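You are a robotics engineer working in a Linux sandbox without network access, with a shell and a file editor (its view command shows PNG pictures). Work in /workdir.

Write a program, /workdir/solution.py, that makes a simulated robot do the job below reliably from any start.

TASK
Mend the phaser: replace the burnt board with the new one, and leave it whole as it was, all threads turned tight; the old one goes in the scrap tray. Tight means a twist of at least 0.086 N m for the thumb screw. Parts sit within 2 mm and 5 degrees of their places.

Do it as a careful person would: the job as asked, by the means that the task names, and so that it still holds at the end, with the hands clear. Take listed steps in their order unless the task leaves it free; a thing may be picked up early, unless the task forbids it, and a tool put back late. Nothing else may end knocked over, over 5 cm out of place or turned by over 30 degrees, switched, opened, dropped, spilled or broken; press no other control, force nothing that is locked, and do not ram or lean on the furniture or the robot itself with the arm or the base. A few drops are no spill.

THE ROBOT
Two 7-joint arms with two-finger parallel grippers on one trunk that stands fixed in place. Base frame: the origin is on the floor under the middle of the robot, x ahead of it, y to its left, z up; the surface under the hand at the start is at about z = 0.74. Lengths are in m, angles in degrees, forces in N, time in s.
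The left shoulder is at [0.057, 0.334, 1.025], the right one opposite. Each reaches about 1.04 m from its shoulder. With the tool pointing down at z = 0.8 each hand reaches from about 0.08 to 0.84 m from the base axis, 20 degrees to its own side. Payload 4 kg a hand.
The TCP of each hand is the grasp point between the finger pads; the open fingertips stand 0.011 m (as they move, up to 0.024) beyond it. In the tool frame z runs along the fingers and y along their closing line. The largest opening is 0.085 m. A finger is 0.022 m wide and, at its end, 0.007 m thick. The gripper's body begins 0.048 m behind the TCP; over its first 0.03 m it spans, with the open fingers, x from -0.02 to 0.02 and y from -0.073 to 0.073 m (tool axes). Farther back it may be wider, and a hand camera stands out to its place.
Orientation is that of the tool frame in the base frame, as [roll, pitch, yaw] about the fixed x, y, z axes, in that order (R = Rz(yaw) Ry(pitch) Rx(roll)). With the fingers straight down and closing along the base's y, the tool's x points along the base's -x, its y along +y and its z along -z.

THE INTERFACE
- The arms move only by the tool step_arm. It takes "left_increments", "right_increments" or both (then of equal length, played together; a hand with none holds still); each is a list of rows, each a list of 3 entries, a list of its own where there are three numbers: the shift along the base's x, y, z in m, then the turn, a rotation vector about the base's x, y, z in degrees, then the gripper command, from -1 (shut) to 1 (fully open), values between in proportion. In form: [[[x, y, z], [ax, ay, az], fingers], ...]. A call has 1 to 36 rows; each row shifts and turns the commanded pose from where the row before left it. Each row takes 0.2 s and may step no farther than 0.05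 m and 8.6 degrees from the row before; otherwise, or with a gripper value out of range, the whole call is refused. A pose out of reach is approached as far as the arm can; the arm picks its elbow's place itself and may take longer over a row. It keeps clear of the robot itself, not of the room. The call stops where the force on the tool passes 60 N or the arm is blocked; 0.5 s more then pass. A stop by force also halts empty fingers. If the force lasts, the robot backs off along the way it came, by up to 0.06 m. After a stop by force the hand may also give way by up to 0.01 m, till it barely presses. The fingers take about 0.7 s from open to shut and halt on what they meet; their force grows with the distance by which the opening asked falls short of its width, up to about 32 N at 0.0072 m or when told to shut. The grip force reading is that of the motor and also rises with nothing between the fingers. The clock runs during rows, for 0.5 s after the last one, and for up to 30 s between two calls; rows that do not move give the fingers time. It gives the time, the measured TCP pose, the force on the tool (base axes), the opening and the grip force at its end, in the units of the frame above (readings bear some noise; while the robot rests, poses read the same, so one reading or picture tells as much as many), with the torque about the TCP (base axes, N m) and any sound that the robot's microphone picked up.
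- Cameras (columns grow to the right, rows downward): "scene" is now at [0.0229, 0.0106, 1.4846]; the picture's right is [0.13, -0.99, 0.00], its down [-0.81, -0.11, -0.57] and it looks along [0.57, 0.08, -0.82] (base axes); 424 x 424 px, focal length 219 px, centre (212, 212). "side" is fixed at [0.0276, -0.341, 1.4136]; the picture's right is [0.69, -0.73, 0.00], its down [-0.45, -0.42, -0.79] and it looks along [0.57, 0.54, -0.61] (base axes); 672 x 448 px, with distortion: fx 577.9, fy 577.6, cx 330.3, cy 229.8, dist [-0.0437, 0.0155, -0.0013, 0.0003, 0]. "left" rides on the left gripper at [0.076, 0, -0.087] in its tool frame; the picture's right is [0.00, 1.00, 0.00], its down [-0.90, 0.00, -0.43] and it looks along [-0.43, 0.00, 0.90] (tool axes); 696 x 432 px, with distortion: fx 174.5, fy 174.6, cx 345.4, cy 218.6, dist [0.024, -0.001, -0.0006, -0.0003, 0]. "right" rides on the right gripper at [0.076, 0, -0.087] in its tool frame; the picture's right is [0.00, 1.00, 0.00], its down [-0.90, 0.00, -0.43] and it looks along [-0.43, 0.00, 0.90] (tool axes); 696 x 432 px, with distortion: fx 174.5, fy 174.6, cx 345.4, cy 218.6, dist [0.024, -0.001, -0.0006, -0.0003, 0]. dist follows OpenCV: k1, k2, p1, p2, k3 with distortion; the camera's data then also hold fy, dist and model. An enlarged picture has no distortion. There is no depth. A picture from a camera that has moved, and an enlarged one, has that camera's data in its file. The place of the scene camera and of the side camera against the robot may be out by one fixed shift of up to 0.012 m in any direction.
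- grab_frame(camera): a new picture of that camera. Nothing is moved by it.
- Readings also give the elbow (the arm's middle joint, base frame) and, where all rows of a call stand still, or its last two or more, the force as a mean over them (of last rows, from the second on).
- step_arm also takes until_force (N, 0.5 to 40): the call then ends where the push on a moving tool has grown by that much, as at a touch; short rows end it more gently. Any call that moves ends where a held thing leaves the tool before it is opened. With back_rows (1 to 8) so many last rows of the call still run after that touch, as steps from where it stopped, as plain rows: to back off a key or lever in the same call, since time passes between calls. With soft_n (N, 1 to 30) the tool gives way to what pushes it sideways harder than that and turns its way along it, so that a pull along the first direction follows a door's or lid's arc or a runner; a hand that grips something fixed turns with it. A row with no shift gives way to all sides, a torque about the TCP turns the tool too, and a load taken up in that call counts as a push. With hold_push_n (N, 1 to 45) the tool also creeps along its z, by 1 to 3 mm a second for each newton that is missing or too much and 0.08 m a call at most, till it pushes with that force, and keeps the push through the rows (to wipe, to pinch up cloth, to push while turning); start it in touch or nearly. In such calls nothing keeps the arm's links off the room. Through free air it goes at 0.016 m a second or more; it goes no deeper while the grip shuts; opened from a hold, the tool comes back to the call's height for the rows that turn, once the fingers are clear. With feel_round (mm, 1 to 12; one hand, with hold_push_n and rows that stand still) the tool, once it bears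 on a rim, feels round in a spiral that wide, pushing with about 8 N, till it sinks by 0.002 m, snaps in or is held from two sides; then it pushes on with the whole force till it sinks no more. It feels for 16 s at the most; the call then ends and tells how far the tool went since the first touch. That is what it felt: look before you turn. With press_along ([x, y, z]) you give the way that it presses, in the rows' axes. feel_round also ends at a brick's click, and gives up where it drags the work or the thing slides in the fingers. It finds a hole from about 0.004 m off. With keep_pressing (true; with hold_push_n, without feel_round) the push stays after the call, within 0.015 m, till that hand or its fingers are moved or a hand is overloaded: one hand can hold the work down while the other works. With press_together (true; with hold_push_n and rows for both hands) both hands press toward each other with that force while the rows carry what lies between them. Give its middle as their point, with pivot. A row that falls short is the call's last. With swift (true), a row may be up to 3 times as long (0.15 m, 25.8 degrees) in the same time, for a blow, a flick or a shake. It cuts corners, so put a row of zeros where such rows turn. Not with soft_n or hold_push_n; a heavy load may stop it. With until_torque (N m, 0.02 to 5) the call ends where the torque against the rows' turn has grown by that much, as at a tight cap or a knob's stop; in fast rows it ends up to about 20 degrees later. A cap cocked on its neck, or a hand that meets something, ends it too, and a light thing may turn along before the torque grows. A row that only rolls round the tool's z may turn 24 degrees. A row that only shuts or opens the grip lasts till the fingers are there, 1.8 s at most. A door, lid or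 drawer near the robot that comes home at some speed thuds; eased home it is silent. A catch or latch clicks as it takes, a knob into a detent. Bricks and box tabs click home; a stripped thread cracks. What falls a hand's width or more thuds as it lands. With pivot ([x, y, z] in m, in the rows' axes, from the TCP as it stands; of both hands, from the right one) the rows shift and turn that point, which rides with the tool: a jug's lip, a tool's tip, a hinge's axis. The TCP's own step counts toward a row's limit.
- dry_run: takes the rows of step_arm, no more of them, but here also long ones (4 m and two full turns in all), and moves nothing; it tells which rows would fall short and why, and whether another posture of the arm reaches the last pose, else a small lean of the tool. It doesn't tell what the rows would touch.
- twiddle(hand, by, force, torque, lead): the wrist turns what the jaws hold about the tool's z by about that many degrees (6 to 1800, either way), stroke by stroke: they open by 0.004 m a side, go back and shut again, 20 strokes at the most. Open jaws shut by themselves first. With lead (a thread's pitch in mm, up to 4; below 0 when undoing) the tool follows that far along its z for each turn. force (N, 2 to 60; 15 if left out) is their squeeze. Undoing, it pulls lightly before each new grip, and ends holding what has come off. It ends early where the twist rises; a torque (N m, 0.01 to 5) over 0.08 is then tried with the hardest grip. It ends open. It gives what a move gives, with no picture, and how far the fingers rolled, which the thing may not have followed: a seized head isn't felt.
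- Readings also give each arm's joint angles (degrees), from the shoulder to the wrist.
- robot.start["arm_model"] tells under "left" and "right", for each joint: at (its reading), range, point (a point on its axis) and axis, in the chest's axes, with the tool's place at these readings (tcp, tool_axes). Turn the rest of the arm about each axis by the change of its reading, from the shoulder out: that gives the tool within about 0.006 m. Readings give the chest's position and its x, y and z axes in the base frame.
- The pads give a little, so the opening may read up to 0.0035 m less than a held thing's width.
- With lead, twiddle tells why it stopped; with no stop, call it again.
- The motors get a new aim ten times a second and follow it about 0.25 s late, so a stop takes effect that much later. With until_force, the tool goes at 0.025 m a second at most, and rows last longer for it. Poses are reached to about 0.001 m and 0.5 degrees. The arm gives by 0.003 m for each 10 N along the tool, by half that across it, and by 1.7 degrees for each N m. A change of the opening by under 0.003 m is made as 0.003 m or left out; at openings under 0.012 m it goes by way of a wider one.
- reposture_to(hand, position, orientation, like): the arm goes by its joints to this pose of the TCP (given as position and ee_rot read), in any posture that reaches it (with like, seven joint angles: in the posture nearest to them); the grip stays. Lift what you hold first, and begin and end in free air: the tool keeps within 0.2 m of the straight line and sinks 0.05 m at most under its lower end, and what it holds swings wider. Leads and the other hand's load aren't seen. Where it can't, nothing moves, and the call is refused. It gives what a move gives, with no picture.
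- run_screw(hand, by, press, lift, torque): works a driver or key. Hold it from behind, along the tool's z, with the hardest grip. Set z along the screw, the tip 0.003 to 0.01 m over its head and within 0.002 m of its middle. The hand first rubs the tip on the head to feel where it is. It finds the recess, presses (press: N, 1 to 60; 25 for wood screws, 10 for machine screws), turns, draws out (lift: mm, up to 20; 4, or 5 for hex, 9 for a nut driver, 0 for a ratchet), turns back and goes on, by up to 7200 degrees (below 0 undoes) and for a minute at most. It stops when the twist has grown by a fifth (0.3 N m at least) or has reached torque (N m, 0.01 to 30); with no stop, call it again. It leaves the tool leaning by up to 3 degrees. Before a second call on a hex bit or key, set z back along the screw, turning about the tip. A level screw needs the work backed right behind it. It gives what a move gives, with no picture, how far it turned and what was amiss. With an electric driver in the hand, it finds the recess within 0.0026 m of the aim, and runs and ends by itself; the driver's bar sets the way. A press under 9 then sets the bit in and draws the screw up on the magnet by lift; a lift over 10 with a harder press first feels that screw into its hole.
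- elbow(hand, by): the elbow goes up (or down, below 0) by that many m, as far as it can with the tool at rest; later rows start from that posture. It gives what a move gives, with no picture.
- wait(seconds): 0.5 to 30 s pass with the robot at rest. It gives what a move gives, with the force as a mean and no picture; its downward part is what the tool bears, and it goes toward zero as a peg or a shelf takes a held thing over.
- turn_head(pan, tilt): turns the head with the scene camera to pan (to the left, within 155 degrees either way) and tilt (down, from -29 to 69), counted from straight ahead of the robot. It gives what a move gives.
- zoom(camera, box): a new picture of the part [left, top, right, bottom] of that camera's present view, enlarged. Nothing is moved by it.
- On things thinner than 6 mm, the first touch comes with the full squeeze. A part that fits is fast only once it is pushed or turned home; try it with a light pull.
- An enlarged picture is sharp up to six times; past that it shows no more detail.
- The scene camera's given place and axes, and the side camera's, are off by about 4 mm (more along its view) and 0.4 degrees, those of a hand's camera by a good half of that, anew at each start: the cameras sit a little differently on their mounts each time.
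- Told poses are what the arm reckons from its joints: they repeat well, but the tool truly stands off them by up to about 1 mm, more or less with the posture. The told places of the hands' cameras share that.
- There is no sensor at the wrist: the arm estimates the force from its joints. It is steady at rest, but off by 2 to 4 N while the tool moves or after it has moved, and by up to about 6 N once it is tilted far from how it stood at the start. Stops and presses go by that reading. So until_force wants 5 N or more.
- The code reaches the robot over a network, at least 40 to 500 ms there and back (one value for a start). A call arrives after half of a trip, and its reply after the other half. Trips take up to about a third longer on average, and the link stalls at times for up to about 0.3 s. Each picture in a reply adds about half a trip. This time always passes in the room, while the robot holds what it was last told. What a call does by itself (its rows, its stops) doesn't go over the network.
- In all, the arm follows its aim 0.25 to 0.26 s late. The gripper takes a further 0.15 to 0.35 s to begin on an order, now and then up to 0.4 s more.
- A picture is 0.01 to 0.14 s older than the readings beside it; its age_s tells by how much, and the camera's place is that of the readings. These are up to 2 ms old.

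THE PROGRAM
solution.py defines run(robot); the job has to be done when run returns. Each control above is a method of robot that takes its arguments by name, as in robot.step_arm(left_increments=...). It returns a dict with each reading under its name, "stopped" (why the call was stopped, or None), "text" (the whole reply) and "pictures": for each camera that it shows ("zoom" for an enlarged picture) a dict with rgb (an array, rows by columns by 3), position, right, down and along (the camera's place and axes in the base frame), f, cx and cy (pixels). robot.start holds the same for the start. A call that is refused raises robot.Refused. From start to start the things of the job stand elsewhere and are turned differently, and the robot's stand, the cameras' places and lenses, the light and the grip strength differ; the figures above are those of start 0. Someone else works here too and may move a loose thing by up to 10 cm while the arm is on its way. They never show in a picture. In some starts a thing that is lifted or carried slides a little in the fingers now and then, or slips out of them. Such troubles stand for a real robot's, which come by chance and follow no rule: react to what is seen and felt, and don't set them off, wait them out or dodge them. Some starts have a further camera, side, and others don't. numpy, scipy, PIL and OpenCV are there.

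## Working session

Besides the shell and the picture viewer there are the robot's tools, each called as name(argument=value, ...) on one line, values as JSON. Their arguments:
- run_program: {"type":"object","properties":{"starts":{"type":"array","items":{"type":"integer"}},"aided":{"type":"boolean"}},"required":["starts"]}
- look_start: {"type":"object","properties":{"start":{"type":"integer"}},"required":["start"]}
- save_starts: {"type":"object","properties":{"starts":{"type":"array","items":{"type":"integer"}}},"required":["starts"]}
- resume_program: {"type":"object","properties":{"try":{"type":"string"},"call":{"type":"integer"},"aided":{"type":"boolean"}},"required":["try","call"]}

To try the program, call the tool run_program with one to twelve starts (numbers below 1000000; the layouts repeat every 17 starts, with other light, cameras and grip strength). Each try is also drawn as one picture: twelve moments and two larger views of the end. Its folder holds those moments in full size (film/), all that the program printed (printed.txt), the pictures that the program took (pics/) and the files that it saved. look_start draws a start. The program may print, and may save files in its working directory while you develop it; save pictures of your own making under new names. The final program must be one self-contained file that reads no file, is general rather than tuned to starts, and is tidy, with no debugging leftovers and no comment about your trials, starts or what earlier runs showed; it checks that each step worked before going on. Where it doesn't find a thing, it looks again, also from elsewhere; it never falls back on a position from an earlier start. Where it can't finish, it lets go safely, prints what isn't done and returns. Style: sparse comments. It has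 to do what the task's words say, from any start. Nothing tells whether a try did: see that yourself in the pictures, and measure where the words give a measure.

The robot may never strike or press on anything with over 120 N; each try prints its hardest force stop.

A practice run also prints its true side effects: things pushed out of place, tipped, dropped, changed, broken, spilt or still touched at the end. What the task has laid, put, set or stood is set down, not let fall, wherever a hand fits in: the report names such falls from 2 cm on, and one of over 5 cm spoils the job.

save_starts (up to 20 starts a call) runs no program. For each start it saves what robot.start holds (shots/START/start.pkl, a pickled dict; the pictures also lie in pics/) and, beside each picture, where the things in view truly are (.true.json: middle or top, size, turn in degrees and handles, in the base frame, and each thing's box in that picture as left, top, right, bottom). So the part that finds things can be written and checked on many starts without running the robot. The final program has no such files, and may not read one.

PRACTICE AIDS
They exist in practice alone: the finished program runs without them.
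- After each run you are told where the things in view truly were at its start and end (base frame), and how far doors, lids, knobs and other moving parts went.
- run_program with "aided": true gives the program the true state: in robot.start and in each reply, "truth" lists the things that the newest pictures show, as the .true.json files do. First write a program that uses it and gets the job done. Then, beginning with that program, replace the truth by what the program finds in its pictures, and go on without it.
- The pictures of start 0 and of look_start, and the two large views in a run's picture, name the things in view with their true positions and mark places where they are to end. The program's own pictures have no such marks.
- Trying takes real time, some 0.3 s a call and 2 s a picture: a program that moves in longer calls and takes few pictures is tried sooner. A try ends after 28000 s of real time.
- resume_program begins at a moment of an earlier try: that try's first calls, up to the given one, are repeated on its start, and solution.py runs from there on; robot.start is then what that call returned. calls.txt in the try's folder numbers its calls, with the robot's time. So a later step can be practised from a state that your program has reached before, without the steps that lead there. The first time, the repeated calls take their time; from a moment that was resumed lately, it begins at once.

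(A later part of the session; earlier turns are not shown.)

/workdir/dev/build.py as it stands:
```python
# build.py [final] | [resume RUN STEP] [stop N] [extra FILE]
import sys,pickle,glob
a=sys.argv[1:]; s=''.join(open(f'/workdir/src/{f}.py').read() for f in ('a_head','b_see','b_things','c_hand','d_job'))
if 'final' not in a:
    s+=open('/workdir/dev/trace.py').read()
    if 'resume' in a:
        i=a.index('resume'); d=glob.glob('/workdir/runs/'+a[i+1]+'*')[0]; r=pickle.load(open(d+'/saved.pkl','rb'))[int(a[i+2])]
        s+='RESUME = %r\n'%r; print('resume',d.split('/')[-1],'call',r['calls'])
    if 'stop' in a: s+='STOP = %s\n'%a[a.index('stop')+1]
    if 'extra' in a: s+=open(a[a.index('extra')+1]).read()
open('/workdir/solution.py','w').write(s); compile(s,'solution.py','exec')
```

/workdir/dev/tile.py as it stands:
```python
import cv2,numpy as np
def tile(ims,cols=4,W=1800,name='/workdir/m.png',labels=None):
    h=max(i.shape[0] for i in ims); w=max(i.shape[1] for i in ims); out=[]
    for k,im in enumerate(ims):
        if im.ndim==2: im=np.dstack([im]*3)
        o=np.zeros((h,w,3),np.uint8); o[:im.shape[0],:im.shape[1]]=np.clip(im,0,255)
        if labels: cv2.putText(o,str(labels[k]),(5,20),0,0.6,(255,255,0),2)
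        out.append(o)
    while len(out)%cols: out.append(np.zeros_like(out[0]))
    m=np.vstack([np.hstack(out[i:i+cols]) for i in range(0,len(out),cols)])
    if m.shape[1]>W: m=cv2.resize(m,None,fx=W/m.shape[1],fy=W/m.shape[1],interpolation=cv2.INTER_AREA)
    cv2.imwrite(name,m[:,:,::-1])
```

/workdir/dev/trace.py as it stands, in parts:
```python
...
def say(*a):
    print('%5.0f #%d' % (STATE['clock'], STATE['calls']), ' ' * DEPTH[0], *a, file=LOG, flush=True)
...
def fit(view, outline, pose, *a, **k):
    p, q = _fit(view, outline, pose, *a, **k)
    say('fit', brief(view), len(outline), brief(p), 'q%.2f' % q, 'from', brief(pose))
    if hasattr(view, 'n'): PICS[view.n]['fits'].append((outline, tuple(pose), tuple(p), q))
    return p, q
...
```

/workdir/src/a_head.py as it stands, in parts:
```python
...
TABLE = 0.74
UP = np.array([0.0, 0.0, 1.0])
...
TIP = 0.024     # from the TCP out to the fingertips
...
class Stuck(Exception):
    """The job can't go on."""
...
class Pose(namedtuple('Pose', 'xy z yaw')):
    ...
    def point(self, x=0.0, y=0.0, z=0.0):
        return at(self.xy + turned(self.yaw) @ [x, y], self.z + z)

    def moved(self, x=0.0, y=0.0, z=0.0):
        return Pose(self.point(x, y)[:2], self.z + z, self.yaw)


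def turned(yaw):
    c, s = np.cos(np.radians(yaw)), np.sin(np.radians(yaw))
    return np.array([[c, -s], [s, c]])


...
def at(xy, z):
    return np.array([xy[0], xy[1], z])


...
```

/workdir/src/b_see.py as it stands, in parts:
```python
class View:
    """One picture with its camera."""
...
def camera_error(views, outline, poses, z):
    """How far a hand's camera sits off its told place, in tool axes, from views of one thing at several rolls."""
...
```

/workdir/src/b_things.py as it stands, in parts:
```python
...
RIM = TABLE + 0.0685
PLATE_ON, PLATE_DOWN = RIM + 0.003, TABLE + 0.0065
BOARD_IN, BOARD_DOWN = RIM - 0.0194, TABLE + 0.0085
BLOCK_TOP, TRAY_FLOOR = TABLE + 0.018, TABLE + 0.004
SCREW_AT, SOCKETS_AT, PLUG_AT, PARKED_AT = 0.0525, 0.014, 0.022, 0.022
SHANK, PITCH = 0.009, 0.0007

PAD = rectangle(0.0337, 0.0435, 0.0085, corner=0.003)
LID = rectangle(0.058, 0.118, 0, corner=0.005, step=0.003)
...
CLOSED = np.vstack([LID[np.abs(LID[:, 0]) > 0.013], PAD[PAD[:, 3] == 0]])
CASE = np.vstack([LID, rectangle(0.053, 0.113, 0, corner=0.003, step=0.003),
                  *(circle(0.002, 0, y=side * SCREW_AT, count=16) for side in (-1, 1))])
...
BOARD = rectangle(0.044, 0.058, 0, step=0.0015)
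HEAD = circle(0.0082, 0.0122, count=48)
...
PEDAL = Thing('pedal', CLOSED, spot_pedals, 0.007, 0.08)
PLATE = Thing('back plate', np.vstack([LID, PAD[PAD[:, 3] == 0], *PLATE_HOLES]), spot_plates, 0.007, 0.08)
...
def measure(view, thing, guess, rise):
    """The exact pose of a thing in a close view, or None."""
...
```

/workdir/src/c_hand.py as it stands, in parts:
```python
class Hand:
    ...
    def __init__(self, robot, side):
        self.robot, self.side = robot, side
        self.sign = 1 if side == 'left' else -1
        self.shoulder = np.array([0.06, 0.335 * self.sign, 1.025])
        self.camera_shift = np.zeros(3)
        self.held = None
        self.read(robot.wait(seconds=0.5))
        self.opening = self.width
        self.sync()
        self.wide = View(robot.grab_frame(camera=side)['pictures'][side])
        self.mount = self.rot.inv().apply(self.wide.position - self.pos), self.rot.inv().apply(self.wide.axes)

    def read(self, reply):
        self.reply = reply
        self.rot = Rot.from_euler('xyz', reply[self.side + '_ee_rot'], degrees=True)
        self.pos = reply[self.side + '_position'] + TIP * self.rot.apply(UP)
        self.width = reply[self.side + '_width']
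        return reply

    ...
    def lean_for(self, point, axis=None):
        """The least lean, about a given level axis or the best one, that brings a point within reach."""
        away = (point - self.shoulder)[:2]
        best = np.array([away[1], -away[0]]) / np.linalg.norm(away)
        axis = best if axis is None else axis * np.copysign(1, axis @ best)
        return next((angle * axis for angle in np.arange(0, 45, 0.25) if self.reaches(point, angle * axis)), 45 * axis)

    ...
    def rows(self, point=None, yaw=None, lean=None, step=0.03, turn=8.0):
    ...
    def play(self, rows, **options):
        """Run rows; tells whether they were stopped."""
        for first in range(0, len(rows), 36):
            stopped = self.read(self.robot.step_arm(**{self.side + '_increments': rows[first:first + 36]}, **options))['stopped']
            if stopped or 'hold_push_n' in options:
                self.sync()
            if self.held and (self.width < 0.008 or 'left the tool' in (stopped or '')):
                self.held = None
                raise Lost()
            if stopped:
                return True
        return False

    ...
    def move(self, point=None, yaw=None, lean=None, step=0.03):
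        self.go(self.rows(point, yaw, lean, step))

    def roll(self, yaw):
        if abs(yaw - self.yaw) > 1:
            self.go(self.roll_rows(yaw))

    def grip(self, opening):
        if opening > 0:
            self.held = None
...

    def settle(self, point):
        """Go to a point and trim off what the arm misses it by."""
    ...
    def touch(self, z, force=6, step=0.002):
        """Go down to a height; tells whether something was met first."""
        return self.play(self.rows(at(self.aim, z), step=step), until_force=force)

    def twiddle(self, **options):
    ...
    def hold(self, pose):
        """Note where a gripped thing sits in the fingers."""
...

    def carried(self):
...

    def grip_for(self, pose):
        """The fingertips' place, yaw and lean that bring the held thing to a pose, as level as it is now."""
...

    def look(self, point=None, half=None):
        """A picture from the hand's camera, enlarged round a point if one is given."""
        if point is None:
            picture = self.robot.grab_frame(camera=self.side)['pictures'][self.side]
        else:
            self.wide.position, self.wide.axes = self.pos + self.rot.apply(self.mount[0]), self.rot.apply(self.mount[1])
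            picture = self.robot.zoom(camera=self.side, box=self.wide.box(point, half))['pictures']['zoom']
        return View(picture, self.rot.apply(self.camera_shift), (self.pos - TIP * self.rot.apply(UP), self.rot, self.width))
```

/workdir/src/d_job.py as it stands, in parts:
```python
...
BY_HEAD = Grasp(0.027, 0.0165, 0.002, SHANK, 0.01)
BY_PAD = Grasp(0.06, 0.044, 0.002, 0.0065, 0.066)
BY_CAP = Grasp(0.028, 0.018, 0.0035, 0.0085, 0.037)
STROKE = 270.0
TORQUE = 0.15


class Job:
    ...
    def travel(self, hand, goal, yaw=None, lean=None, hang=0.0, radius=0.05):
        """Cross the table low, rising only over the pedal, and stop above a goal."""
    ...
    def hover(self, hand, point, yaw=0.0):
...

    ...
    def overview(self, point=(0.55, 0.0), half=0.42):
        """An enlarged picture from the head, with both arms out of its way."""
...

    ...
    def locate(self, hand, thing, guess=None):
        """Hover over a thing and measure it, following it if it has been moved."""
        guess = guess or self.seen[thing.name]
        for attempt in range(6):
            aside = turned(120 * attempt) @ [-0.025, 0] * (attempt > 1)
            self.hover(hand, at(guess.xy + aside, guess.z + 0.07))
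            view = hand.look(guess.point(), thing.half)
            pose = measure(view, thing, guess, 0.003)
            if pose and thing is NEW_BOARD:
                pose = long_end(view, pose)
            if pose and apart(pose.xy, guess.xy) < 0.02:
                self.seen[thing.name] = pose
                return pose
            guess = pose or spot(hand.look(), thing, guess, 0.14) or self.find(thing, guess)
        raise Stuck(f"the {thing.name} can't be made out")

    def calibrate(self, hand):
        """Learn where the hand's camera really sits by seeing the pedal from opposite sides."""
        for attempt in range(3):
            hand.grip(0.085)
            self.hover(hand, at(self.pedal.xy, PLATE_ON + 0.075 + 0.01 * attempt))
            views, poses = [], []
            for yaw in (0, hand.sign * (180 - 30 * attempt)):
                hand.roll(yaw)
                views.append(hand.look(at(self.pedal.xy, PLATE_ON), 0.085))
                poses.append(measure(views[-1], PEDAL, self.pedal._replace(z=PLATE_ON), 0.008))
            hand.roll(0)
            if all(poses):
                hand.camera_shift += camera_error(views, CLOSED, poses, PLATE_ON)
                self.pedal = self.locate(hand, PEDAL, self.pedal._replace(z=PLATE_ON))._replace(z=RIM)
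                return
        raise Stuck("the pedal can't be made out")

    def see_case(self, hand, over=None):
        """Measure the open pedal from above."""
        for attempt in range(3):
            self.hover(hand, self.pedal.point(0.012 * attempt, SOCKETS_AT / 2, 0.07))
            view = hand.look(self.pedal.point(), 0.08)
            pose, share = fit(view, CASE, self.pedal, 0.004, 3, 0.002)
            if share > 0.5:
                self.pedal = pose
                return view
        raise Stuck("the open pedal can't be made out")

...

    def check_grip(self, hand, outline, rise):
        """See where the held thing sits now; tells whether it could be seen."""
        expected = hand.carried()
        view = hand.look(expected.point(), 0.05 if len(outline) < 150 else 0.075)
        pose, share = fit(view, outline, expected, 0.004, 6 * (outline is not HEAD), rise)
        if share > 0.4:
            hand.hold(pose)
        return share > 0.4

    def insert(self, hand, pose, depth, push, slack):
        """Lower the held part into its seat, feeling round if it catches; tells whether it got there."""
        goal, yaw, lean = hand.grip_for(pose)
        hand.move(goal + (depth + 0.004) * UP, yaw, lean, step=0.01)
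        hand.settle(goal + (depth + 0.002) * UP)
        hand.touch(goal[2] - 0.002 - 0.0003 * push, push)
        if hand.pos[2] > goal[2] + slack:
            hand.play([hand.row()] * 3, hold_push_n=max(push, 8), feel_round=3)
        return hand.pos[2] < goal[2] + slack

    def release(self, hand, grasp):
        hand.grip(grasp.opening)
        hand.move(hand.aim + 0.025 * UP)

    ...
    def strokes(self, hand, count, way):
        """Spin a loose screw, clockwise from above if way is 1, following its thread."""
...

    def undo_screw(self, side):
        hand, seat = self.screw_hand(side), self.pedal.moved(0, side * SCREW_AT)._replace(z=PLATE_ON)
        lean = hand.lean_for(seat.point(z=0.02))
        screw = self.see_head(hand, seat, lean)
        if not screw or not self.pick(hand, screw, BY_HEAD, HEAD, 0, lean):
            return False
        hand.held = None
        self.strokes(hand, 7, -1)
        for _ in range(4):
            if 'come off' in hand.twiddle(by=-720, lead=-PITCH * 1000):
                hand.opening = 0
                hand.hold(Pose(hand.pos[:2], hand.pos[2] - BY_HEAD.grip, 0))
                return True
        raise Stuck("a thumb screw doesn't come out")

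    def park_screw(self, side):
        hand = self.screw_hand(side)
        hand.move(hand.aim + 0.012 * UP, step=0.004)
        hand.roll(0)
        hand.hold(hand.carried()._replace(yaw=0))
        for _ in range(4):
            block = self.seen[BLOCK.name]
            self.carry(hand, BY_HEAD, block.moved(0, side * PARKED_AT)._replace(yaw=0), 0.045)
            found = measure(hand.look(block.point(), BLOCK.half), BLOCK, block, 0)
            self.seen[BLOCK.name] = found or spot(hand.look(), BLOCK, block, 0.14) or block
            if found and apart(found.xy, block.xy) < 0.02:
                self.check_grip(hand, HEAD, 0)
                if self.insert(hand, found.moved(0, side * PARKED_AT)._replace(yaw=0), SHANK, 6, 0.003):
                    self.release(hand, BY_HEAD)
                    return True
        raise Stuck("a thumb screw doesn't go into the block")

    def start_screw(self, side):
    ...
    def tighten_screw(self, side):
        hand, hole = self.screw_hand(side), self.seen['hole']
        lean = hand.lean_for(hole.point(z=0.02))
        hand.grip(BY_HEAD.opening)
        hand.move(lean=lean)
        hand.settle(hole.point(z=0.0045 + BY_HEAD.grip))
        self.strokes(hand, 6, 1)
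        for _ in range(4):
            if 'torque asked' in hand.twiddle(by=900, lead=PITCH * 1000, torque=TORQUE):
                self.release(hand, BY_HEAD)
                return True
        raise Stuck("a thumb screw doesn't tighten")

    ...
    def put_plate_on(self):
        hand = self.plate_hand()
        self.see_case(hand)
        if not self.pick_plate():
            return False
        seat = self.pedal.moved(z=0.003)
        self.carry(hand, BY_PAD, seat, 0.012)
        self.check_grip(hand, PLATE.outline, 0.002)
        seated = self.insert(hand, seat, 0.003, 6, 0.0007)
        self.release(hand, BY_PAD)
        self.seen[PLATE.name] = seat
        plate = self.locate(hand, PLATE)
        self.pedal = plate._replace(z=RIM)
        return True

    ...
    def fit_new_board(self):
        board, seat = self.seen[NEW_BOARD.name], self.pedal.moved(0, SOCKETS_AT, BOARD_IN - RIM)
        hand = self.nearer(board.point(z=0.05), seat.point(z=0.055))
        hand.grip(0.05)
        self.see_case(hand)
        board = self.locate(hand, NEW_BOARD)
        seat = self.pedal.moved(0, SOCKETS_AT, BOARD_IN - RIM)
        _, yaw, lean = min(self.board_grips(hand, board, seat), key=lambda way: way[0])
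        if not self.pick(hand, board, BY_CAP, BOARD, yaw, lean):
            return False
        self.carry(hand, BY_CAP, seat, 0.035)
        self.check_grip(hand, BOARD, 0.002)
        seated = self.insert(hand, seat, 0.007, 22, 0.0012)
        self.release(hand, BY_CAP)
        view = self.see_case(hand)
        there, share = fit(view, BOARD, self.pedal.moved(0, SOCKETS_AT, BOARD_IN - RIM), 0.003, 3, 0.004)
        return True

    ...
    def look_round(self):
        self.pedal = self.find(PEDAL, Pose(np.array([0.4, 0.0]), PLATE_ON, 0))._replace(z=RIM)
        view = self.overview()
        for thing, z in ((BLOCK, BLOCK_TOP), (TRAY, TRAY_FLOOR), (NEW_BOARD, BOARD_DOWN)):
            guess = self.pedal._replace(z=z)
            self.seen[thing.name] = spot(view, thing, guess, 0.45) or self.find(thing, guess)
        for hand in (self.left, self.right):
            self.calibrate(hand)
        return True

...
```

```bash
cd /workdir && python - <<'E'
import re
def sub(f,a,b,n=1):
    s=open(f).read(); assert s.count(a)>=1,(f,a); open(f,'w').write(s.replace(a,b) if n==0 else s.replace(a,b,n))
H='src/c_hand.py'; J='src/d_job.py'; T='src/b_things.py'
sub(T,"BOARD_IN, BOARD_DOWN = RIM - 0.0194,","BOARD_IN, BOARD_DOWN = RIM - 0.02,")
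sub(T,"SHANK, PITCH = 0.009, 0.0007\n","SHANK, PITCH = 0.009, 0.0007\nPAD_TOP, CAP_TOP, HEAD_TOP = 0.009, 0.0155, 0.0135\n")
sub(H,"self.camera_shift = np.zeros(3)","self.bias, self.camera_shift = np.zeros(3), np.zeros(3)")
sub(H,"self.pos = reply[self.side + '_position'] + TIP * self.rot.apply(UP)","self.pos = reply[self.side + '_position'] + TIP * self.rot.apply(UP) + self.bias")
sub(H,"if stopped or 'hold_push_n' in options:","if stopped:")
sub(H,"""        return self.play(self.rows(at(self.aim, z), step=step), until_force=force)
""","""        met = self.play(self.rows(at(self.aim, z), step=step), until_force=force)
        if self.pos[2] > self.aim[2] + 0.0012:
            met = True
            self.move(at(self.aim, self.pos[2]))
        return met

    def correct(self, error):
        \"\"\"Take a measured error off all positions from now on.\"\"\"
        self.bias, self.pos, self.aim = self.bias - error, self.pos - error, self.aim - error
""")
sub(H,"return View(picture, self.rot.apply(self.camera_shift), (","return View(picture, self.bias + self.rot.apply(self.camera_shift), (")
sub(J,"STROKE = 270.0\n","STROKE = 270.0\nSEARCH = [np.zeros(2)] + [turned(angle) @ [radius, 0] for radius in (0.001, 0.002) for angle in (0, 180, 90, 270)]\n")
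s=open(J).read()
def repl(name,new):
    global s
    m=re.search(r'    def %s\(.*?(?=\n    def |\n    # |\n\n\ndef )'%name,s,re.S); assert m,name
    s=s[:m.start()]+new.strip('\n')+'\n'+s[m.end():]
repl('calibrate','''
    def calibrate(self, hand):
        """Learn the hand's own errors: its height by touch, its camera's place by seeing the pedal from opposite sides."""
        for attempt in range(3):
            hand.grip(0.085)
            self.hover(hand, at(self.pedal.xy, PLATE_ON + 0.075 + 0.01 * attempt))
            views, poses = [], []
            for yaw in (hand.sign * (180 - 30 * attempt), 0):
                hand.roll(yaw)
                views.append(hand.look(at(self.pedal.xy, PLATE_ON), 0.085))
                poses.append(measure(views[-1], PEDAL, self.pedal._replace(z=PLATE_ON), 0.008))
            if all(poses):
                hand.camera_shift += camera_error(views, CLOSED, poses, PLATE_ON)
                pedal = self.locate(hand, PEDAL, self.pedal._replace(z=PLATE_ON))
                self.probe(hand, pedal.point(z=PAD_TOP))
                return pedal._replace(z=RIM)
        raise Stuck("the pedal can't be made out")

    def probe(self, hand, point, force=6):
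        """How far above a point the shut fingers meet something."""
        hand.grip(0)
        self.travel(hand, point + 0.012 * UP, lean=hand.lean_for(point + 0.012 * UP))
        hand.touch(point[2] - 0.003 - 0.0003 * force, force)
        height = hand.pos[2] - 0.011 * np.sin(np.radians(np.linalg.norm(hand.lean))) - point[2]
        hand.move(hand.aim + 0.02 * UP)
        return height
''')
repl('see_case','''
    def see_case(self, hand):
        """Measure the open pedal from above."""
        for attempt in range(3):
            self.hover(hand, self.pedal.point(0.012 * attempt, SOCKETS_AT / 2, 0.07))
            view = hand.look(self.pedal.point(), 0.08)
            pose, share = fit(view, CASE, self.pedal, 0.004, 3)
            if share > 0.5:
                self.pedal = pose
                return view
        raise Stuck("the open pedal can't be made out")
''')
repl('check_grip','''
    def check_grip(self, hand, outline):
        """See how far the held thing has slid along the pads or turned between them; tells whether it could be seen."""
        expected, along = hand.carried(), turned(hand.yaw)[:, 0]
        facing = outline[np.abs(outline[:, 3:5] @ turned(expected.yaw).T @ along) > 0.7]
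        pose, share = fit(hand.look(expected.point(), 0.05), facing, expected, 0.004, 6 * (outline is not HEAD))
        if share > 0.4:
            hand.hold(pose._replace(xy=expected.xy + along * ((pose.xy - expected.xy) @ along)))
        return share > 0.4
''')
repl('insert','''
    def insert(self, hand, pose, depth, push, slack):
        """Lower the held part into its seat, trying round about if it catches; tells whether it got there."""
        goal, yaw, lean = hand.grip_for(pose)
        hand.move(goal + (depth + 0.004) * UP, yaw, lean, step=0.01)
        for offset in SEARCH:
            hand.settle(goal + at(offset, depth + 0.002))
            hand.touch(goal[2] - 0.002 - 0.0003 * push, push)
            if hand.pos[2] < goal[2] + slack:
                return True
            hand.move(at(hand.aim, goal[2] + depth + 0.003))
        return False
''')
s=s.replace("self.check_grip(hand, HEAD, 0)","self.check_grip(hand, HEAD)").replace("self.check_grip(hand, PLATE.outline, 0.002)","self.check_grip(hand, PLATE.outline)").replace("self.check_grip(hand, BOARD, 0.002)","self.check_grip(hand, BOARD)")
s=s.replace("pose = measure(view, thing, guess, 0.003)","pose = measure(view, thing, guess, 0)")
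s=s.replace("""        seated = self.insert(hand, seat, 0.003, 6, 0.0007)
        self.release(hand, BY_PAD)
""","""        if not self.insert(hand, seat, 0.0035, 6, 0.0012):
            raise Stuck('plate')
        self.release(hand, BY_PAD)
        self.probe(hand, seat.point(z=PAD_TOP))
        hand.grip(0.085)
""")
s=s.replace("""        seated = self.insert(hand, seat, 0.007, 22, 0.0012)
        self.release(hand, BY_CAP)
        view = self.see_case(hand)
        there, share = fit(view, BOARD, self.pedal.moved(0, SOCKETS_AT, BOARD_IN - RIM), 0.003, 3, 0.004)
""","""        if not self.insert(hand, seat, 0.007, 24, 0.002):
            raise Stuck('board')
        self.release(hand, BY_CAP)
        self.probe(hand, seat.point(z=CAP_TOP), 24)
        hand.grip(0.085)
""")
s=s.replace("""                self.release(hand, BY_HEAD)
                return True
        raise Stuck("a thumb screw doesn't tighten")""","""                self.release(hand, BY_HEAD)
                self.probe(hand, hole.point(z=HEAD_TOP))
                return True
        raise Stuck("a thumb screw doesn't tighten")""")
s=s.replace("""        for hand in (self.left, self.right):
            self.calibrate(hand)
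""","""        self.pedal = seen_by_left = self.calibrate(self.left)
        self.pedal = self.calibrate(self.right)
        self.left.correct(at(seen_by_left.xy - self.pedal.xy, 0))
""")
s=s.replace("self.strokes(hand, 7, -1)","self.strokes(hand, 8, -1)").replace("self.strokes(hand, 6, 1)","self.strokes(hand, 7, 1)")
open(J,'w').write(s)
E
cat > dev/x_lost.py <<'E'
# on a loss: photograph the scene and stop
def patiently(self, step, *a):
    for _ in range(6):
        try:
            if step(*a): return
        except Lost:
            h = [h for h in self.hands if h.opening == 0][0]
            say('LOST at', h.pos * 1000, h.reply['text'][-300:]); p = h.pos.copy()
            self.robot.wait(seconds=2); h.grip(0.085); h.look(); h.move(at(p, 0.93)); h.look(); h.look(at(p, TABLE), 0.2); self.overview(); self.overview(p[:2], 0.2)
            raise Stuck('lost')
    raise Stuck('often')
Job.patiently = patiently
E
cat > dev/lg.sh <<'E'
#!/bin/bash
# lg.sh RUN [from-step] : short log
awk -v s="${2:-0}" '/=== STEP/{split($0,a,"STEP "); on=(a[2]+0>=s)} on' /workdir/runs/$1/log.txt | grep -v -E '   T v|spot v|-> True$|^ *[0-9]+ #[0-9]+ +-> (<|v)|(see_head|check_grip|locate|pick_plate|brace|see_case|strokes) ' | sed -e 's/stopped in row [0-9]* ([a-z]* hand): the force on the tool chang.*/STOP/' -e "s/{'until_force': \([0-9]*\)}/uf\1/" -e 's/  */ /g' | cut -c1-${3:-210}
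E
chmod +x dev/lg.sh; python dev/build.py extra dev/x_lost.py
```

```text
(no output)
```

run_program(starts=[0,1,3,4,10,13], aided=true)

```text
start 0: the program ran to its end; ended at 412 s after 162 calls; force stops 0; side effects: none; picture: runs/021_start0/film.png
truly, at the start (base frame, m): back plate middle [0.55, 0.04, 0.813], turned -90.0 degrees; new board middle [0.582, 0.253, 0.752], turned 123.0 degrees; thumb screw middle [0.55, 0.093, 0.813], turned -90.0 degrees; thumb screw middle [0.55, -0.012, 0.813], turned -90.0 degrees; scrap top [0.612, -0.143, 0.744], turned -90.0 degrees; screw block middle [0.505, -0.13, 0.749], turned -90.0 degrees; pole piece middle [0.532, -0.246, 0.759], turned -90.0 degrees; pole piece middle [0.568, -0.246, 0.759], turned -90.0 degrees; pole piece middle [0.532, -0.278, 0.759], turned -90.0 degrees; scrap tray middle [0.612, -0.143, 0.751], turned -90.0 degrees; pole piece middle [0.568, -0.278, 0.759], turned -90.0 degrees; pole piece middle [0.532, -0.31, 0.759], turned -90.0 degrees; phaser pedal middle [0.55, 0.04, 0.783], turned -90.0 degrees; pole piece middle [0.568, -0.31, 0.759], turned -90.0 degrees; pole block middle [0.55, -0.294, 0.748], turned -90.0 degrees; pole piece middle [0.532, -0.342, 0.759], turned -90.0 degrees
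truly, at the end (base frame, m): back plate middle [0.404, 0.039, 0.748], turned -90.0 degrees; new board middle [0.582, 0.253, 0.752], turned 123.0 degrees; thumb screw middle [0.506, -0.108, 0.759], turned 92.0 degrees; thumb screw middle [0.505, -0.151, 0.759], turned 89.0 degrees; burnt board middle [0.603, -0.142, 0.756], turned -90.0 degrees; scrap top [0.612, -0.143, 0.744], turned -90.0 degrees; phaser pedal middle [0.55, 0.041, 0.783], turned -90.0 degrees; screw block middle [0.505, -0.13, 0.749], turned -90.0 degrees; scrap tray middle [0.612, -0.143, 0.751], turned -90.0 degrees; leaflet middle [0.88, 0.106, 0.873], turned -100.0 degrees; pole piece middle [0.568, -0.246, 0.759], turned -90.0 degrees; pole piece middle [0.532, -0.246, 0.759], turned -90.0 degrees; pole piece middle [0.532, -0.342, 0.759], turned -90.0 degrees; pole piece middle [0.532, -0.31, 0.759], turned -90.0 degrees; pole piece middle [0.532, -0.278, 0.759], turned -90.0 degrees; pole piece middle [0.568, -0.278, 0.759], turned -90.0 degrees
EXC Stuck("the open pedal can't be made out")

start 1: the program ran to its end; ended at 388 s after 137 calls; force stops 0; side effects: none; picture: runs/021_start1/film.png
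truly, at the start (base frame, m): back plate middle [0.65, -0.06, 0.813], turned -90.0 degrees; new board middle [0.7, 0.105, 0.752], turned -19.0 degrees; thumb screw middle [0.65, -0.007, 0.813], turned -90.0 degrees; thumb screw middle [0.65, -0.112, 0.813], turned -90.0 degrees; scrap top [0.712, -0.243, 0.744], turned -90.0 degrees; screw block middle [0.605, -0.23, 0.749], turned -90.0 degrees; pole piece middle [0.632, -0.346, 0.759], turned -90.0 degrees; pole piece middle [0.632, -0.378, 0.759], turned -90.0 degrees; pole piece middle [0.632, -0.41, 0.759], turned -90.0 degrees; pole piece middle [0.668, -0.346, 0.759], turned -90.0 degrees; pole piece middle [0.668, -0.378, 0.759], turned -90.0 degrees; phaser pedal middle [0.65, -0.06, 0.783], turned -90.0 degrees; pole piece middle [0.632, -0.442, 0.759], turned -90.0 degrees; pole block middle [0.65, -0.394, 0.748], turned -90.0 degrees; pole piece middle [0.668, -0.41, 0.759], turned -90.0 degrees; bone top nut middle [0.615, 0.351, 0.753], turned 0.0 degrees
truly, at the end (base frame, m): back plate middle [0.493, -0.062, 0.748], turned -90.0 degrees; new board middle [0.7, 0.105, 0.752], turned -19.0 degrees; thumb screw middle [0.606, -0.207, 0.759], turned 90.0 degrees; thumb screw middle [0.605, -0.251, 0.759], turned 91.0 degrees; burnt board middle [0.65, -0.046, 0.792], turned -89.0 degrees; scrap top [0.712, -0.243, 0.744], turned -90.0 degrees; phaser pedal middle [0.65, -0.06, 0.783], turned -89.0 degrees; screw block middle [0.605, -0.23, 0.749], turned -90.0 degrees; scrap tray middle [0.712, -0.243, 0.751], turned -90.0 degrees; leaflet middle [0.941, -0.102, 0.873], turned -99.0 degrees; pole piece middle [0.668, -0.346, 0.759], turned -90.0 degrees; pole piece middle [0.632, -0.346, 0.759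], turned -90.0 degrees; pole piece middle [0.668, -0.378, 0.759], turned -90.0 degrees; pole piece middle [0.632, -0.378, 0.759], turned -90.0 degrees; ukulele neck middle [0.51, 0.548, 0.767], turned -90.0 degrees; pole block middle [0.65, -0.394, 0.748], turned -90.0 degrees
EXC Stuck("the open pedal can't be made out")

start 3: the program ran to its end; ended at 382 s after 153 calls; force stops 0; side effects: none; picture: runs/021_start3/film.png
truly, at the start (base frame, m): back plate middle [0.6, -0.01, 0.813], turned -90.0 degrees; new board middle [0.663, 0.225, 0.752], turned -143.0 degrees; thumb screw middle [0.6, 0.043, 0.813], turned -90.0 degrees; thumb screw middle [0.6, -0.062, 0.813], turned -90.0 degrees; scrap top [0.662, -0.193, 0.744], turned -90.0 degrees; screw block middle [0.555, -0.18, 0.749], turned -90.0 degrees; phaser pedal middle [0.6, -0.01, 0.783], turned -90.0 degrees; pole piece middle [0.582, -0.296, 0.759], turned -90.0 degrees; pole piece middle [0.582, -0.328, 0.759], turned -90.0 degrees; pole piece middle [0.618, -0.296, 0.759], turned -90.0 degrees; pole piece middle [0.582, -0.36, 0.759], turned -90.0 degrees; pole piece middle [0.618, -0.328, 0.759], turned -90.0 degrees; scrap tray middle [0.662, -0.193, 0.751], turned -90.0 degrees; pole block middle [0.6, -0.344, 0.748], turned -90.0 degrees; pole piece middle [0.618, -0.36, 0.759], turned -90.0 degrees; pole piece middle [0.582, -0.392, 0.759], turned -90.0 degrees
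truly, at the end (base frame, m): back plate middle [0.45, -0.012, 0.748], turned -90.0 degrees; new board middle [0.663, 0.225, 0.752], turned -143.0 degrees; thumb screw middle [0.554, -0.157, 0.759], turned 88.0 degrees; thumb screw middle [0.554, -0.201, 0.759], turned 83.0 degrees; burnt board middle [0.6, 0.004, 0.792], turned -89.0 degrees; scrap top [0.662, -0.193, 0.744], turned -90.0 degrees; phaser pedal middle [0.6, -0.01, 0.783], turned -89.0 degrees; screw block middle [0.555, -0.18, 0.749], turned -90.0 degrees; scrap tray middle [0.662, -0.193, 0.751], turned -90.0 degrees; leaflet middle [0.937, -0.029, 0.873], turned -98.0 degrees; pole piece middle [0.618, -0.296, 0.759], turned -90.0 degrees; pole piece middle [0.582, -0.296, 0.759], turned -90.0 degrees; pole piece middle [0.618, -0.328, 0.759], turned -90.0 degrees; pole piece middle [0.582, -0.328, 0.759], turned -90.0 degrees; bush nut middle [0.545, 0.449, 0.752], turned -39.0 degrees; bone top nut middle [0.565, 0.401, 0.753], turned 0.0 degrees
EXC Stuck("the open pedal can't be made out")

start 4: the program ran to its end; ended at 394 s after 134 calls; force stops 0; side effects: none; picture: runs/021_start4/film.png
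truly, at the start (base frame, m): back plate middle [0.7, -0.06, 0.813], turned -90.0 degrees; new board middle [0.589, 0.098, 0.752], turned 140.0 degrees; thumb screw middle [0.7, -0.007, 0.813], turned -90.0 degrees; thumb screw middle [0.7, -0.112, 0.813], turned -90.0 degrees; scrap top [0.762, -0.243, 0.744], turned -90.0 degrees; screw block middle [0.655, -0.23, 0.749], turned -90.0 degrees; pole piece middle [0.682, -0.346, 0.759], turned -90.0 degrees; pole piece middle [0.682, -0.378, 0.759], turned -90.0 degrees; pole piece middle [0.682, -0.41, 0.759], turned -90.0 degrees; pole piece middle [0.718, -0.346, 0.759], turned -90.0 degrees; pole piece middle [0.718, -0.378, 0.759], turned -90.0 degrees; pole piece middle [0.682, -0.442, 0.759], turned -90.0 degrees; pole block middle [0.7, -0.394, 0.748], turned -90.0 degrees; pole piece middle [0.718, -0.41, 0.759], turned -90.0 degrees; phaser pedal middle [0.7, -0.06, 0.783], turned -90.0 degrees; pole piece middle [0.718, -0.442, 0.759], turned -90.0 degrees
truly, at the end (base frame, m): back plate middle [0.538, -0.058, 0.748], turned -90.0 degrees; new board middle [0.589, 0.098, 0.752], turned 140.0 degrees; thumb screw middle [0.653, -0.208, 0.759], turned 102.0 degrees; thumb screw middle [0.655, -0.252, 0.759], turned 92.0 degrees; burnt board middle [0.7, -0.046, 0.792], turned -90.0 degrees; scrap top [0.762, -0.243, 0.744], turned -90.0 degrees; phaser pedal middle [0.7, -0.06, 0.783], turned -90.0 degrees; screw block middle [0.654, -0.23, 0.749], turned -89.0 degrees; leaflet middle [0.962, -0.05, 0.873], turned -88.0 degrees; scrap tray middle [0.762, -0.243, 0.751], turned -90.0 degrees; pole piece middle [0.718, -0.346, 0.759], turned -90.0 degrees; pole piece middle [0.682, -0.346, 0.759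], turned -90.0 degrees; pole piece middle [0.718, -0.378, 0.759], turned -90.0 degrees; pole piece middle [0.682, -0.378, 0.759], turned -90.0 degrees; pole block middle [0.7, -0.394, 0.748], turned -90.0 degrees; maple spacer middle [0.786, -0.398, 0.754], turned -90.0 degrees
EXC Stuck("the open pedal can't be made out")

start 10: the program ran to its end; ended at 509 s after 229 calls; force stops 0; side effects: fp board is still touched; picture: runs/021_start10/film.png
truly, at the start (base frame, m): back plate middle [0.7, -0.06, 0.813], turned -90.0 degrees; new board middle [0.716, 0.142, 0.752], turned -166.0 degrees; thumb screw middle [0.7, -0.007, 0.813], turned -90.0 degrees; thumb screw middle [0.7, -0.112, 0.813], turned -90.0 degrees; scrap top [0.762, -0.243, 0.744], turned -90.0 degrees; bone top nut middle [0.665, 0.351, 0.753], turned 0.0 degrees; screw block middle [0.655, -0.23, 0.749], turned -90.0 degrees; bush nut middle [0.645, 0.399, 0.752], turned -39.0 degrees
truly, at the end (base frame, m): back plate middle [0.558, -0.027, 0.748], turned -90.0 degrees; new board middle [0.7, -0.046, 0.803], turned -90.0 degrees; thumb screw middle [0.654, -0.207, 0.759], turned 98.0 degrees; thumb screw middle [0.654, -0.251, 0.759], turned 89.0 degrees; burnt board middle [0.752, -0.243, 0.756], turned -90.0 degrees; scrap top [0.762, -0.243, 0.744], turned -90.0 degrees; phaser pedal middle [0.7, -0.06, 0.783], turned -90.0 degrees; screw block middle [0.655, -0.23, 0.749], turned -90.0 degrees; scrap tray middle [0.762, -0.243, 0.751], turned -90.0 degrees; leaflet middle [0.933, -0.047, 0.873], turned -90.0 degrees; pole piece middle [0.682, -0.346, 0.759], turned -90.0 degrees; pole piece middle [0.718, -0.346, 0.759], turned -90.0 degrees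; pole piece middle [0.682, -0.378, 0.759], turned -90.0 degrees; pole piece middle [0.718, -0.378, 0.759], turned -90.0 degrees; pole block middle [0.7, -0.394, 0.748], turned -90.0 degrees; maple spacer middle [0.786, -0.398, 0.754], turned -90.0 degrees
EXC Stuck('board')

start 13: the program ran to its end; ended at 90 s after 56 calls; force stops 0; side effects: none; picture: runs/021_start13/film.png
truly, at the start (base frame, m): back plate middle [0.65, 0.09, 0.813], turned -90.0 degrees; new board middle [0.506, 0.11, 0.752], turned -31.0 degrees; thumb screw middle [0.65, 0.143, 0.813], turned -90.0 degrees; thumb screw middle [0.65, 0.037, 0.813], turned -90.0 degrees; scrap top [0.712, -0.093, 0.744], turned -90.0 degrees; phaser pedal middle [0.65, 0.09, 0.783], turned -90.0 degrees; pole piece middle [0.632, -0.196, 0.759], turned -90.0 degrees; screw block middle [0.605, -0.08, 0.749], turned -90.0 degrees; pole piece middle [0.632, -0.228, 0.759], turned -90.0 degrees; pole piece middle [0.632, -0.26, 0.759], turned -90.0 degrees; pole piece middle [0.668, -0.196, 0.759], turned -90.0 degrees; bone top nut middle [0.615, 0.501, 0.753], turned 0.0 degrees; pole piece middle [0.632, -0.292, 0.759], turned -90.0 degrees; pole piece middle [0.668, -0.228, 0.759], turned -90.0 degrees; pole block middle [0.65, -0.244, 0.748], turned -90.0 degrees; pole piece middle [0.668, -0.26, 0.759], turned -90.0 degrees
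truly, at the end (base frame, m): back plate middle [0.65, 0.09, 0.813], turned -90.0 degrees; new board middle [0.506, 0.11, 0.752], turned -31.0 degrees; thumb screw middle [0.65, 0.143, 0.813], turned -90.0 degrees; thumb screw middle [0.65, 0.038, 0.813], turned -90.0 degrees; scrap top [0.712, -0.093, 0.744], turned -90.0 degrees; phaser pedal middle [0.65, 0.09, 0.783], turned -90.0 degrees; screw block middle [0.605, -0.08, 0.749], turned -90.0 degrees; scrap tray middle [0.712, -0.093, 0.751], turned -90.0 degrees; pole piece middle [0.668, -0.196, 0.759], turned -90.0 degrees; pole piece middle [0.632, -0.196, 0.759], turned -90.0 degrees; pole piece middle [0.668, -0.228, 0.759], turned -90.0 degrees; pole piece middle [0.632, -0.228, 0.759], turned -90.0 degrees; pole block middle [0.65, -0.244, 0.748], turned -90.0 degrees; pole piece middle [0.668, -0.26, 0.759], turned -90.0 degrees; pole piece middle [0.632, -0.26, 0.759], turned -90.0 degrees; maple spacer middle [0.736, -0.248, 0.754], turned -90.0 degrees
EXC Stuck('often')
```

```bash
cd /workdir; for s in 0 1 3 4 10 13; do echo "--- $s"; grep -E 'camera_error|fit v[0-9]+ (118|244) ' runs/021_start$s/log.txt | sed -e 's/ from.*//' -e 's/camera_error.*->/CE/' -e 's/^ *[0-9]* #[0-9]* *//' | tr '\n' ';' | cut -c1-700; echo; grep -A3 -E ' probe ' runs/021_start$s/log.txt | grep -E '^ *[0-9]+ #[0-9]+ +-> -?[0-9]' | awk '{printf "%s ", $4}'; echo; done; dev/lg.sh 021_start13 1 | head -12; python dev/show.py 021_start0 22 021_start1 19 021_start3 19 021_start13 8
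```

```text
--- 0
fit v2 118 <551.4 39.1 812.7 y0.2> q0.85;fit v3 118 <550.4 37.6 813.0 y0.2> q0.75;CE [-0.0005 0.0007 0.0013];fit v4 118 <550.8 38.3 811.5 y0.2> q0.71;fit v5 118 <549.6 39.6 812.6 y-0.0> q0.82;fit v6 118 <551.0 41.6 812.6 y0.0> q0.73;CE [0.0007 -0.0010 0.0011];fit v7 118 <550.4 40.8 811.5 y0.0> q0.76;fit v19 244 <550.3 41.4 808.5 y-0.1> q0.51;fit v22 244 <550.9 42.0 808.5 y0.2> q0.46;fit v23 244 <550.8 41.7 808.5 y0.1> q0.44;fit v24 244 <550.9 41.2 808.5 y0.0> q0.41;

0.0004808 0.0002808 
--- 1
fit v3 118 <650.0 -60.3 812.6 y-0.3> q0.78;fit v4 118 <651.0 -63.7 815.3 y-0.3> q0.77;fit v5 118 <649.9 -60.6 812.6 y-0.3> q0.85;CE [-0.0005 -0.0012 0.0014];fit v6 118 <650.2 -61.7 811.5 y-0.3> q0.77;fit v7 118 <651.9 -60.5 813.2 y0.1> q0.84;fit v8 118 <648.7 -59.4 812.8 y-0.0> q0.82;CE [-0.0016 -0.0005 0.0015];fit v9 118 <650.5 -60.0 811.5 y-0.0> q0.73;fit v21 244 <650.1 -59.7 808.5 y0.6> q0.42;fit v22 244 <650.3 -59.7 808.5 y0.5> q0.46;fit v23 244 <650.3 -59.6 808.5 y0.7> q0.42;

0.0003729 -0.0003271 
--- 3
fit v2 118 <598.2 -8.2 808.9 y0.0> q0.77;fit v3 118 <603.6 -9.0 808.8 y-0.1> q0.82;CE [0.0027 0.0004 -0.0026];fit v4 118 <601.0 -8.7 811.5 y-0.1> q0.76;fit v5 118 <597.1 -10.7 808.5 y-0.0> q0.79;fit v6 118 <602.8 -8.3 808.4 y-0.0> q0.88;CE [0.0028 -0.0012 -0.0030];fit v7 118 <600.1 -9.8 811.5 y0.0> q0.86;fit v27 244 <599.6 -10.5 808.5 y0.7> q0.40;fit v28 244 <599.7 -9.4 808.5 y0.6> q0.43;fit v29 244 <600.0 -9.4 808.5 y0.7> q0.45;

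0.0002729 0.0001617 
--- 4
fit v2 118 <700.5 -57.6 811.2 y0.1> q0.85;fit v3 118 <704.2 -63.2 811.5 y0.2> q0.70;CE [0.0018 0.0028 -0.0001];fit v4 118 <702.5 -60.3 811.5 y0.2> q0.73;fit v5 118 <703.4 -61.4 812.5 y0.1> q0.82;fit v6 118 <698.4 -59.3 812.4 y0.3> q0.80;CE [-0.0024 -0.0010 0.0009];fit v7 118 <700.8 -60.0 811.5 y0.3> q0.84;fit v19 244 <700.1 -60.2 808.5 y0.8> q0.48;fit v20 244 <700.4 -60.9 808.5 y0.7> q0.42;fit v21 244 <700.3 -60.2 808.5 y0.6> q0.42;

0.0004895 0.0001729 
--- 10
fit v2 118 <702.7 -57.2 811.8 y0.1> q0.81;fit v3 118 <699.5 -57.5 811.2 y-0.0> q0.71;CE [-0.0016 0.0001 0.0000];fit v4 118 <701.2 -57.6 811.5 y-0.0> q0.70;fit v5 118 <700.0 -59.1 812.1 y0.0> q0.71;fit v6 118 <699.4 -60.7 812.3 y-0.0> q0.84;CE [-0.0003 0.0008 0.0007];fit v7 118 <699.9 -60.0 811.5 y-0.0> q0.76;fit v19 244 <699.9 -60.6 808.5 y0.5> q0.64;fit v22 244 <699.9 -59.9 808.5 y-0.0> q0.56;

0.000432 0.0006808 
--- 13
fit v2 118 <649.7 88.4 805.6 y-0.0> q0.79;fit v3 118 <654.7 91.3 805.6 y0.0> q0.86;CE [0.0025 -0.0014 -0.0059];fit v4 118 <652.2 89.7 811.5 y0.1> q0.81;fit v5 118 <648.6 90.4 806.9 y0.1> q0.76;fit v6 118 <651.7 90.0 806.9 y0.2> q0.74;CE [0.0015 0.0002 -0.0046];fit v7 118 <649.9 90.0 811.5 y0.3> q0.59;

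6.175e-05 -0.0005028 
 71 #38 === STEP 1 undo a screw
 71 #38 undo_screw -1
 74 #41 fit v8 48 <650.2 37.7 811.5 y0.3> q0.25 from <650.1 37.5 811.5 y0.3>
 74 #41 -> False
 74 #41 undo_screw -1
 77 #44 fit v9 48 <650.3 37.7 811.5 y0.3> q0.33 from <650.1 37.5 811.5 y0.3>
 77 #44 -> False
 77 #44 undo_screw -1
 80 #47 fit v10 48 <650.2 37.8 811.5 y0.3> q0.29 from <650.1 37.5 811.5 y0.3>
 80 #47 -> False
 80 #47 undo_screw -1
 83 #50 fit v11 48 <650.2 37.7 811.5 y0.3> q0.29 from <650.1 37.5 811.5 y0.3>
```

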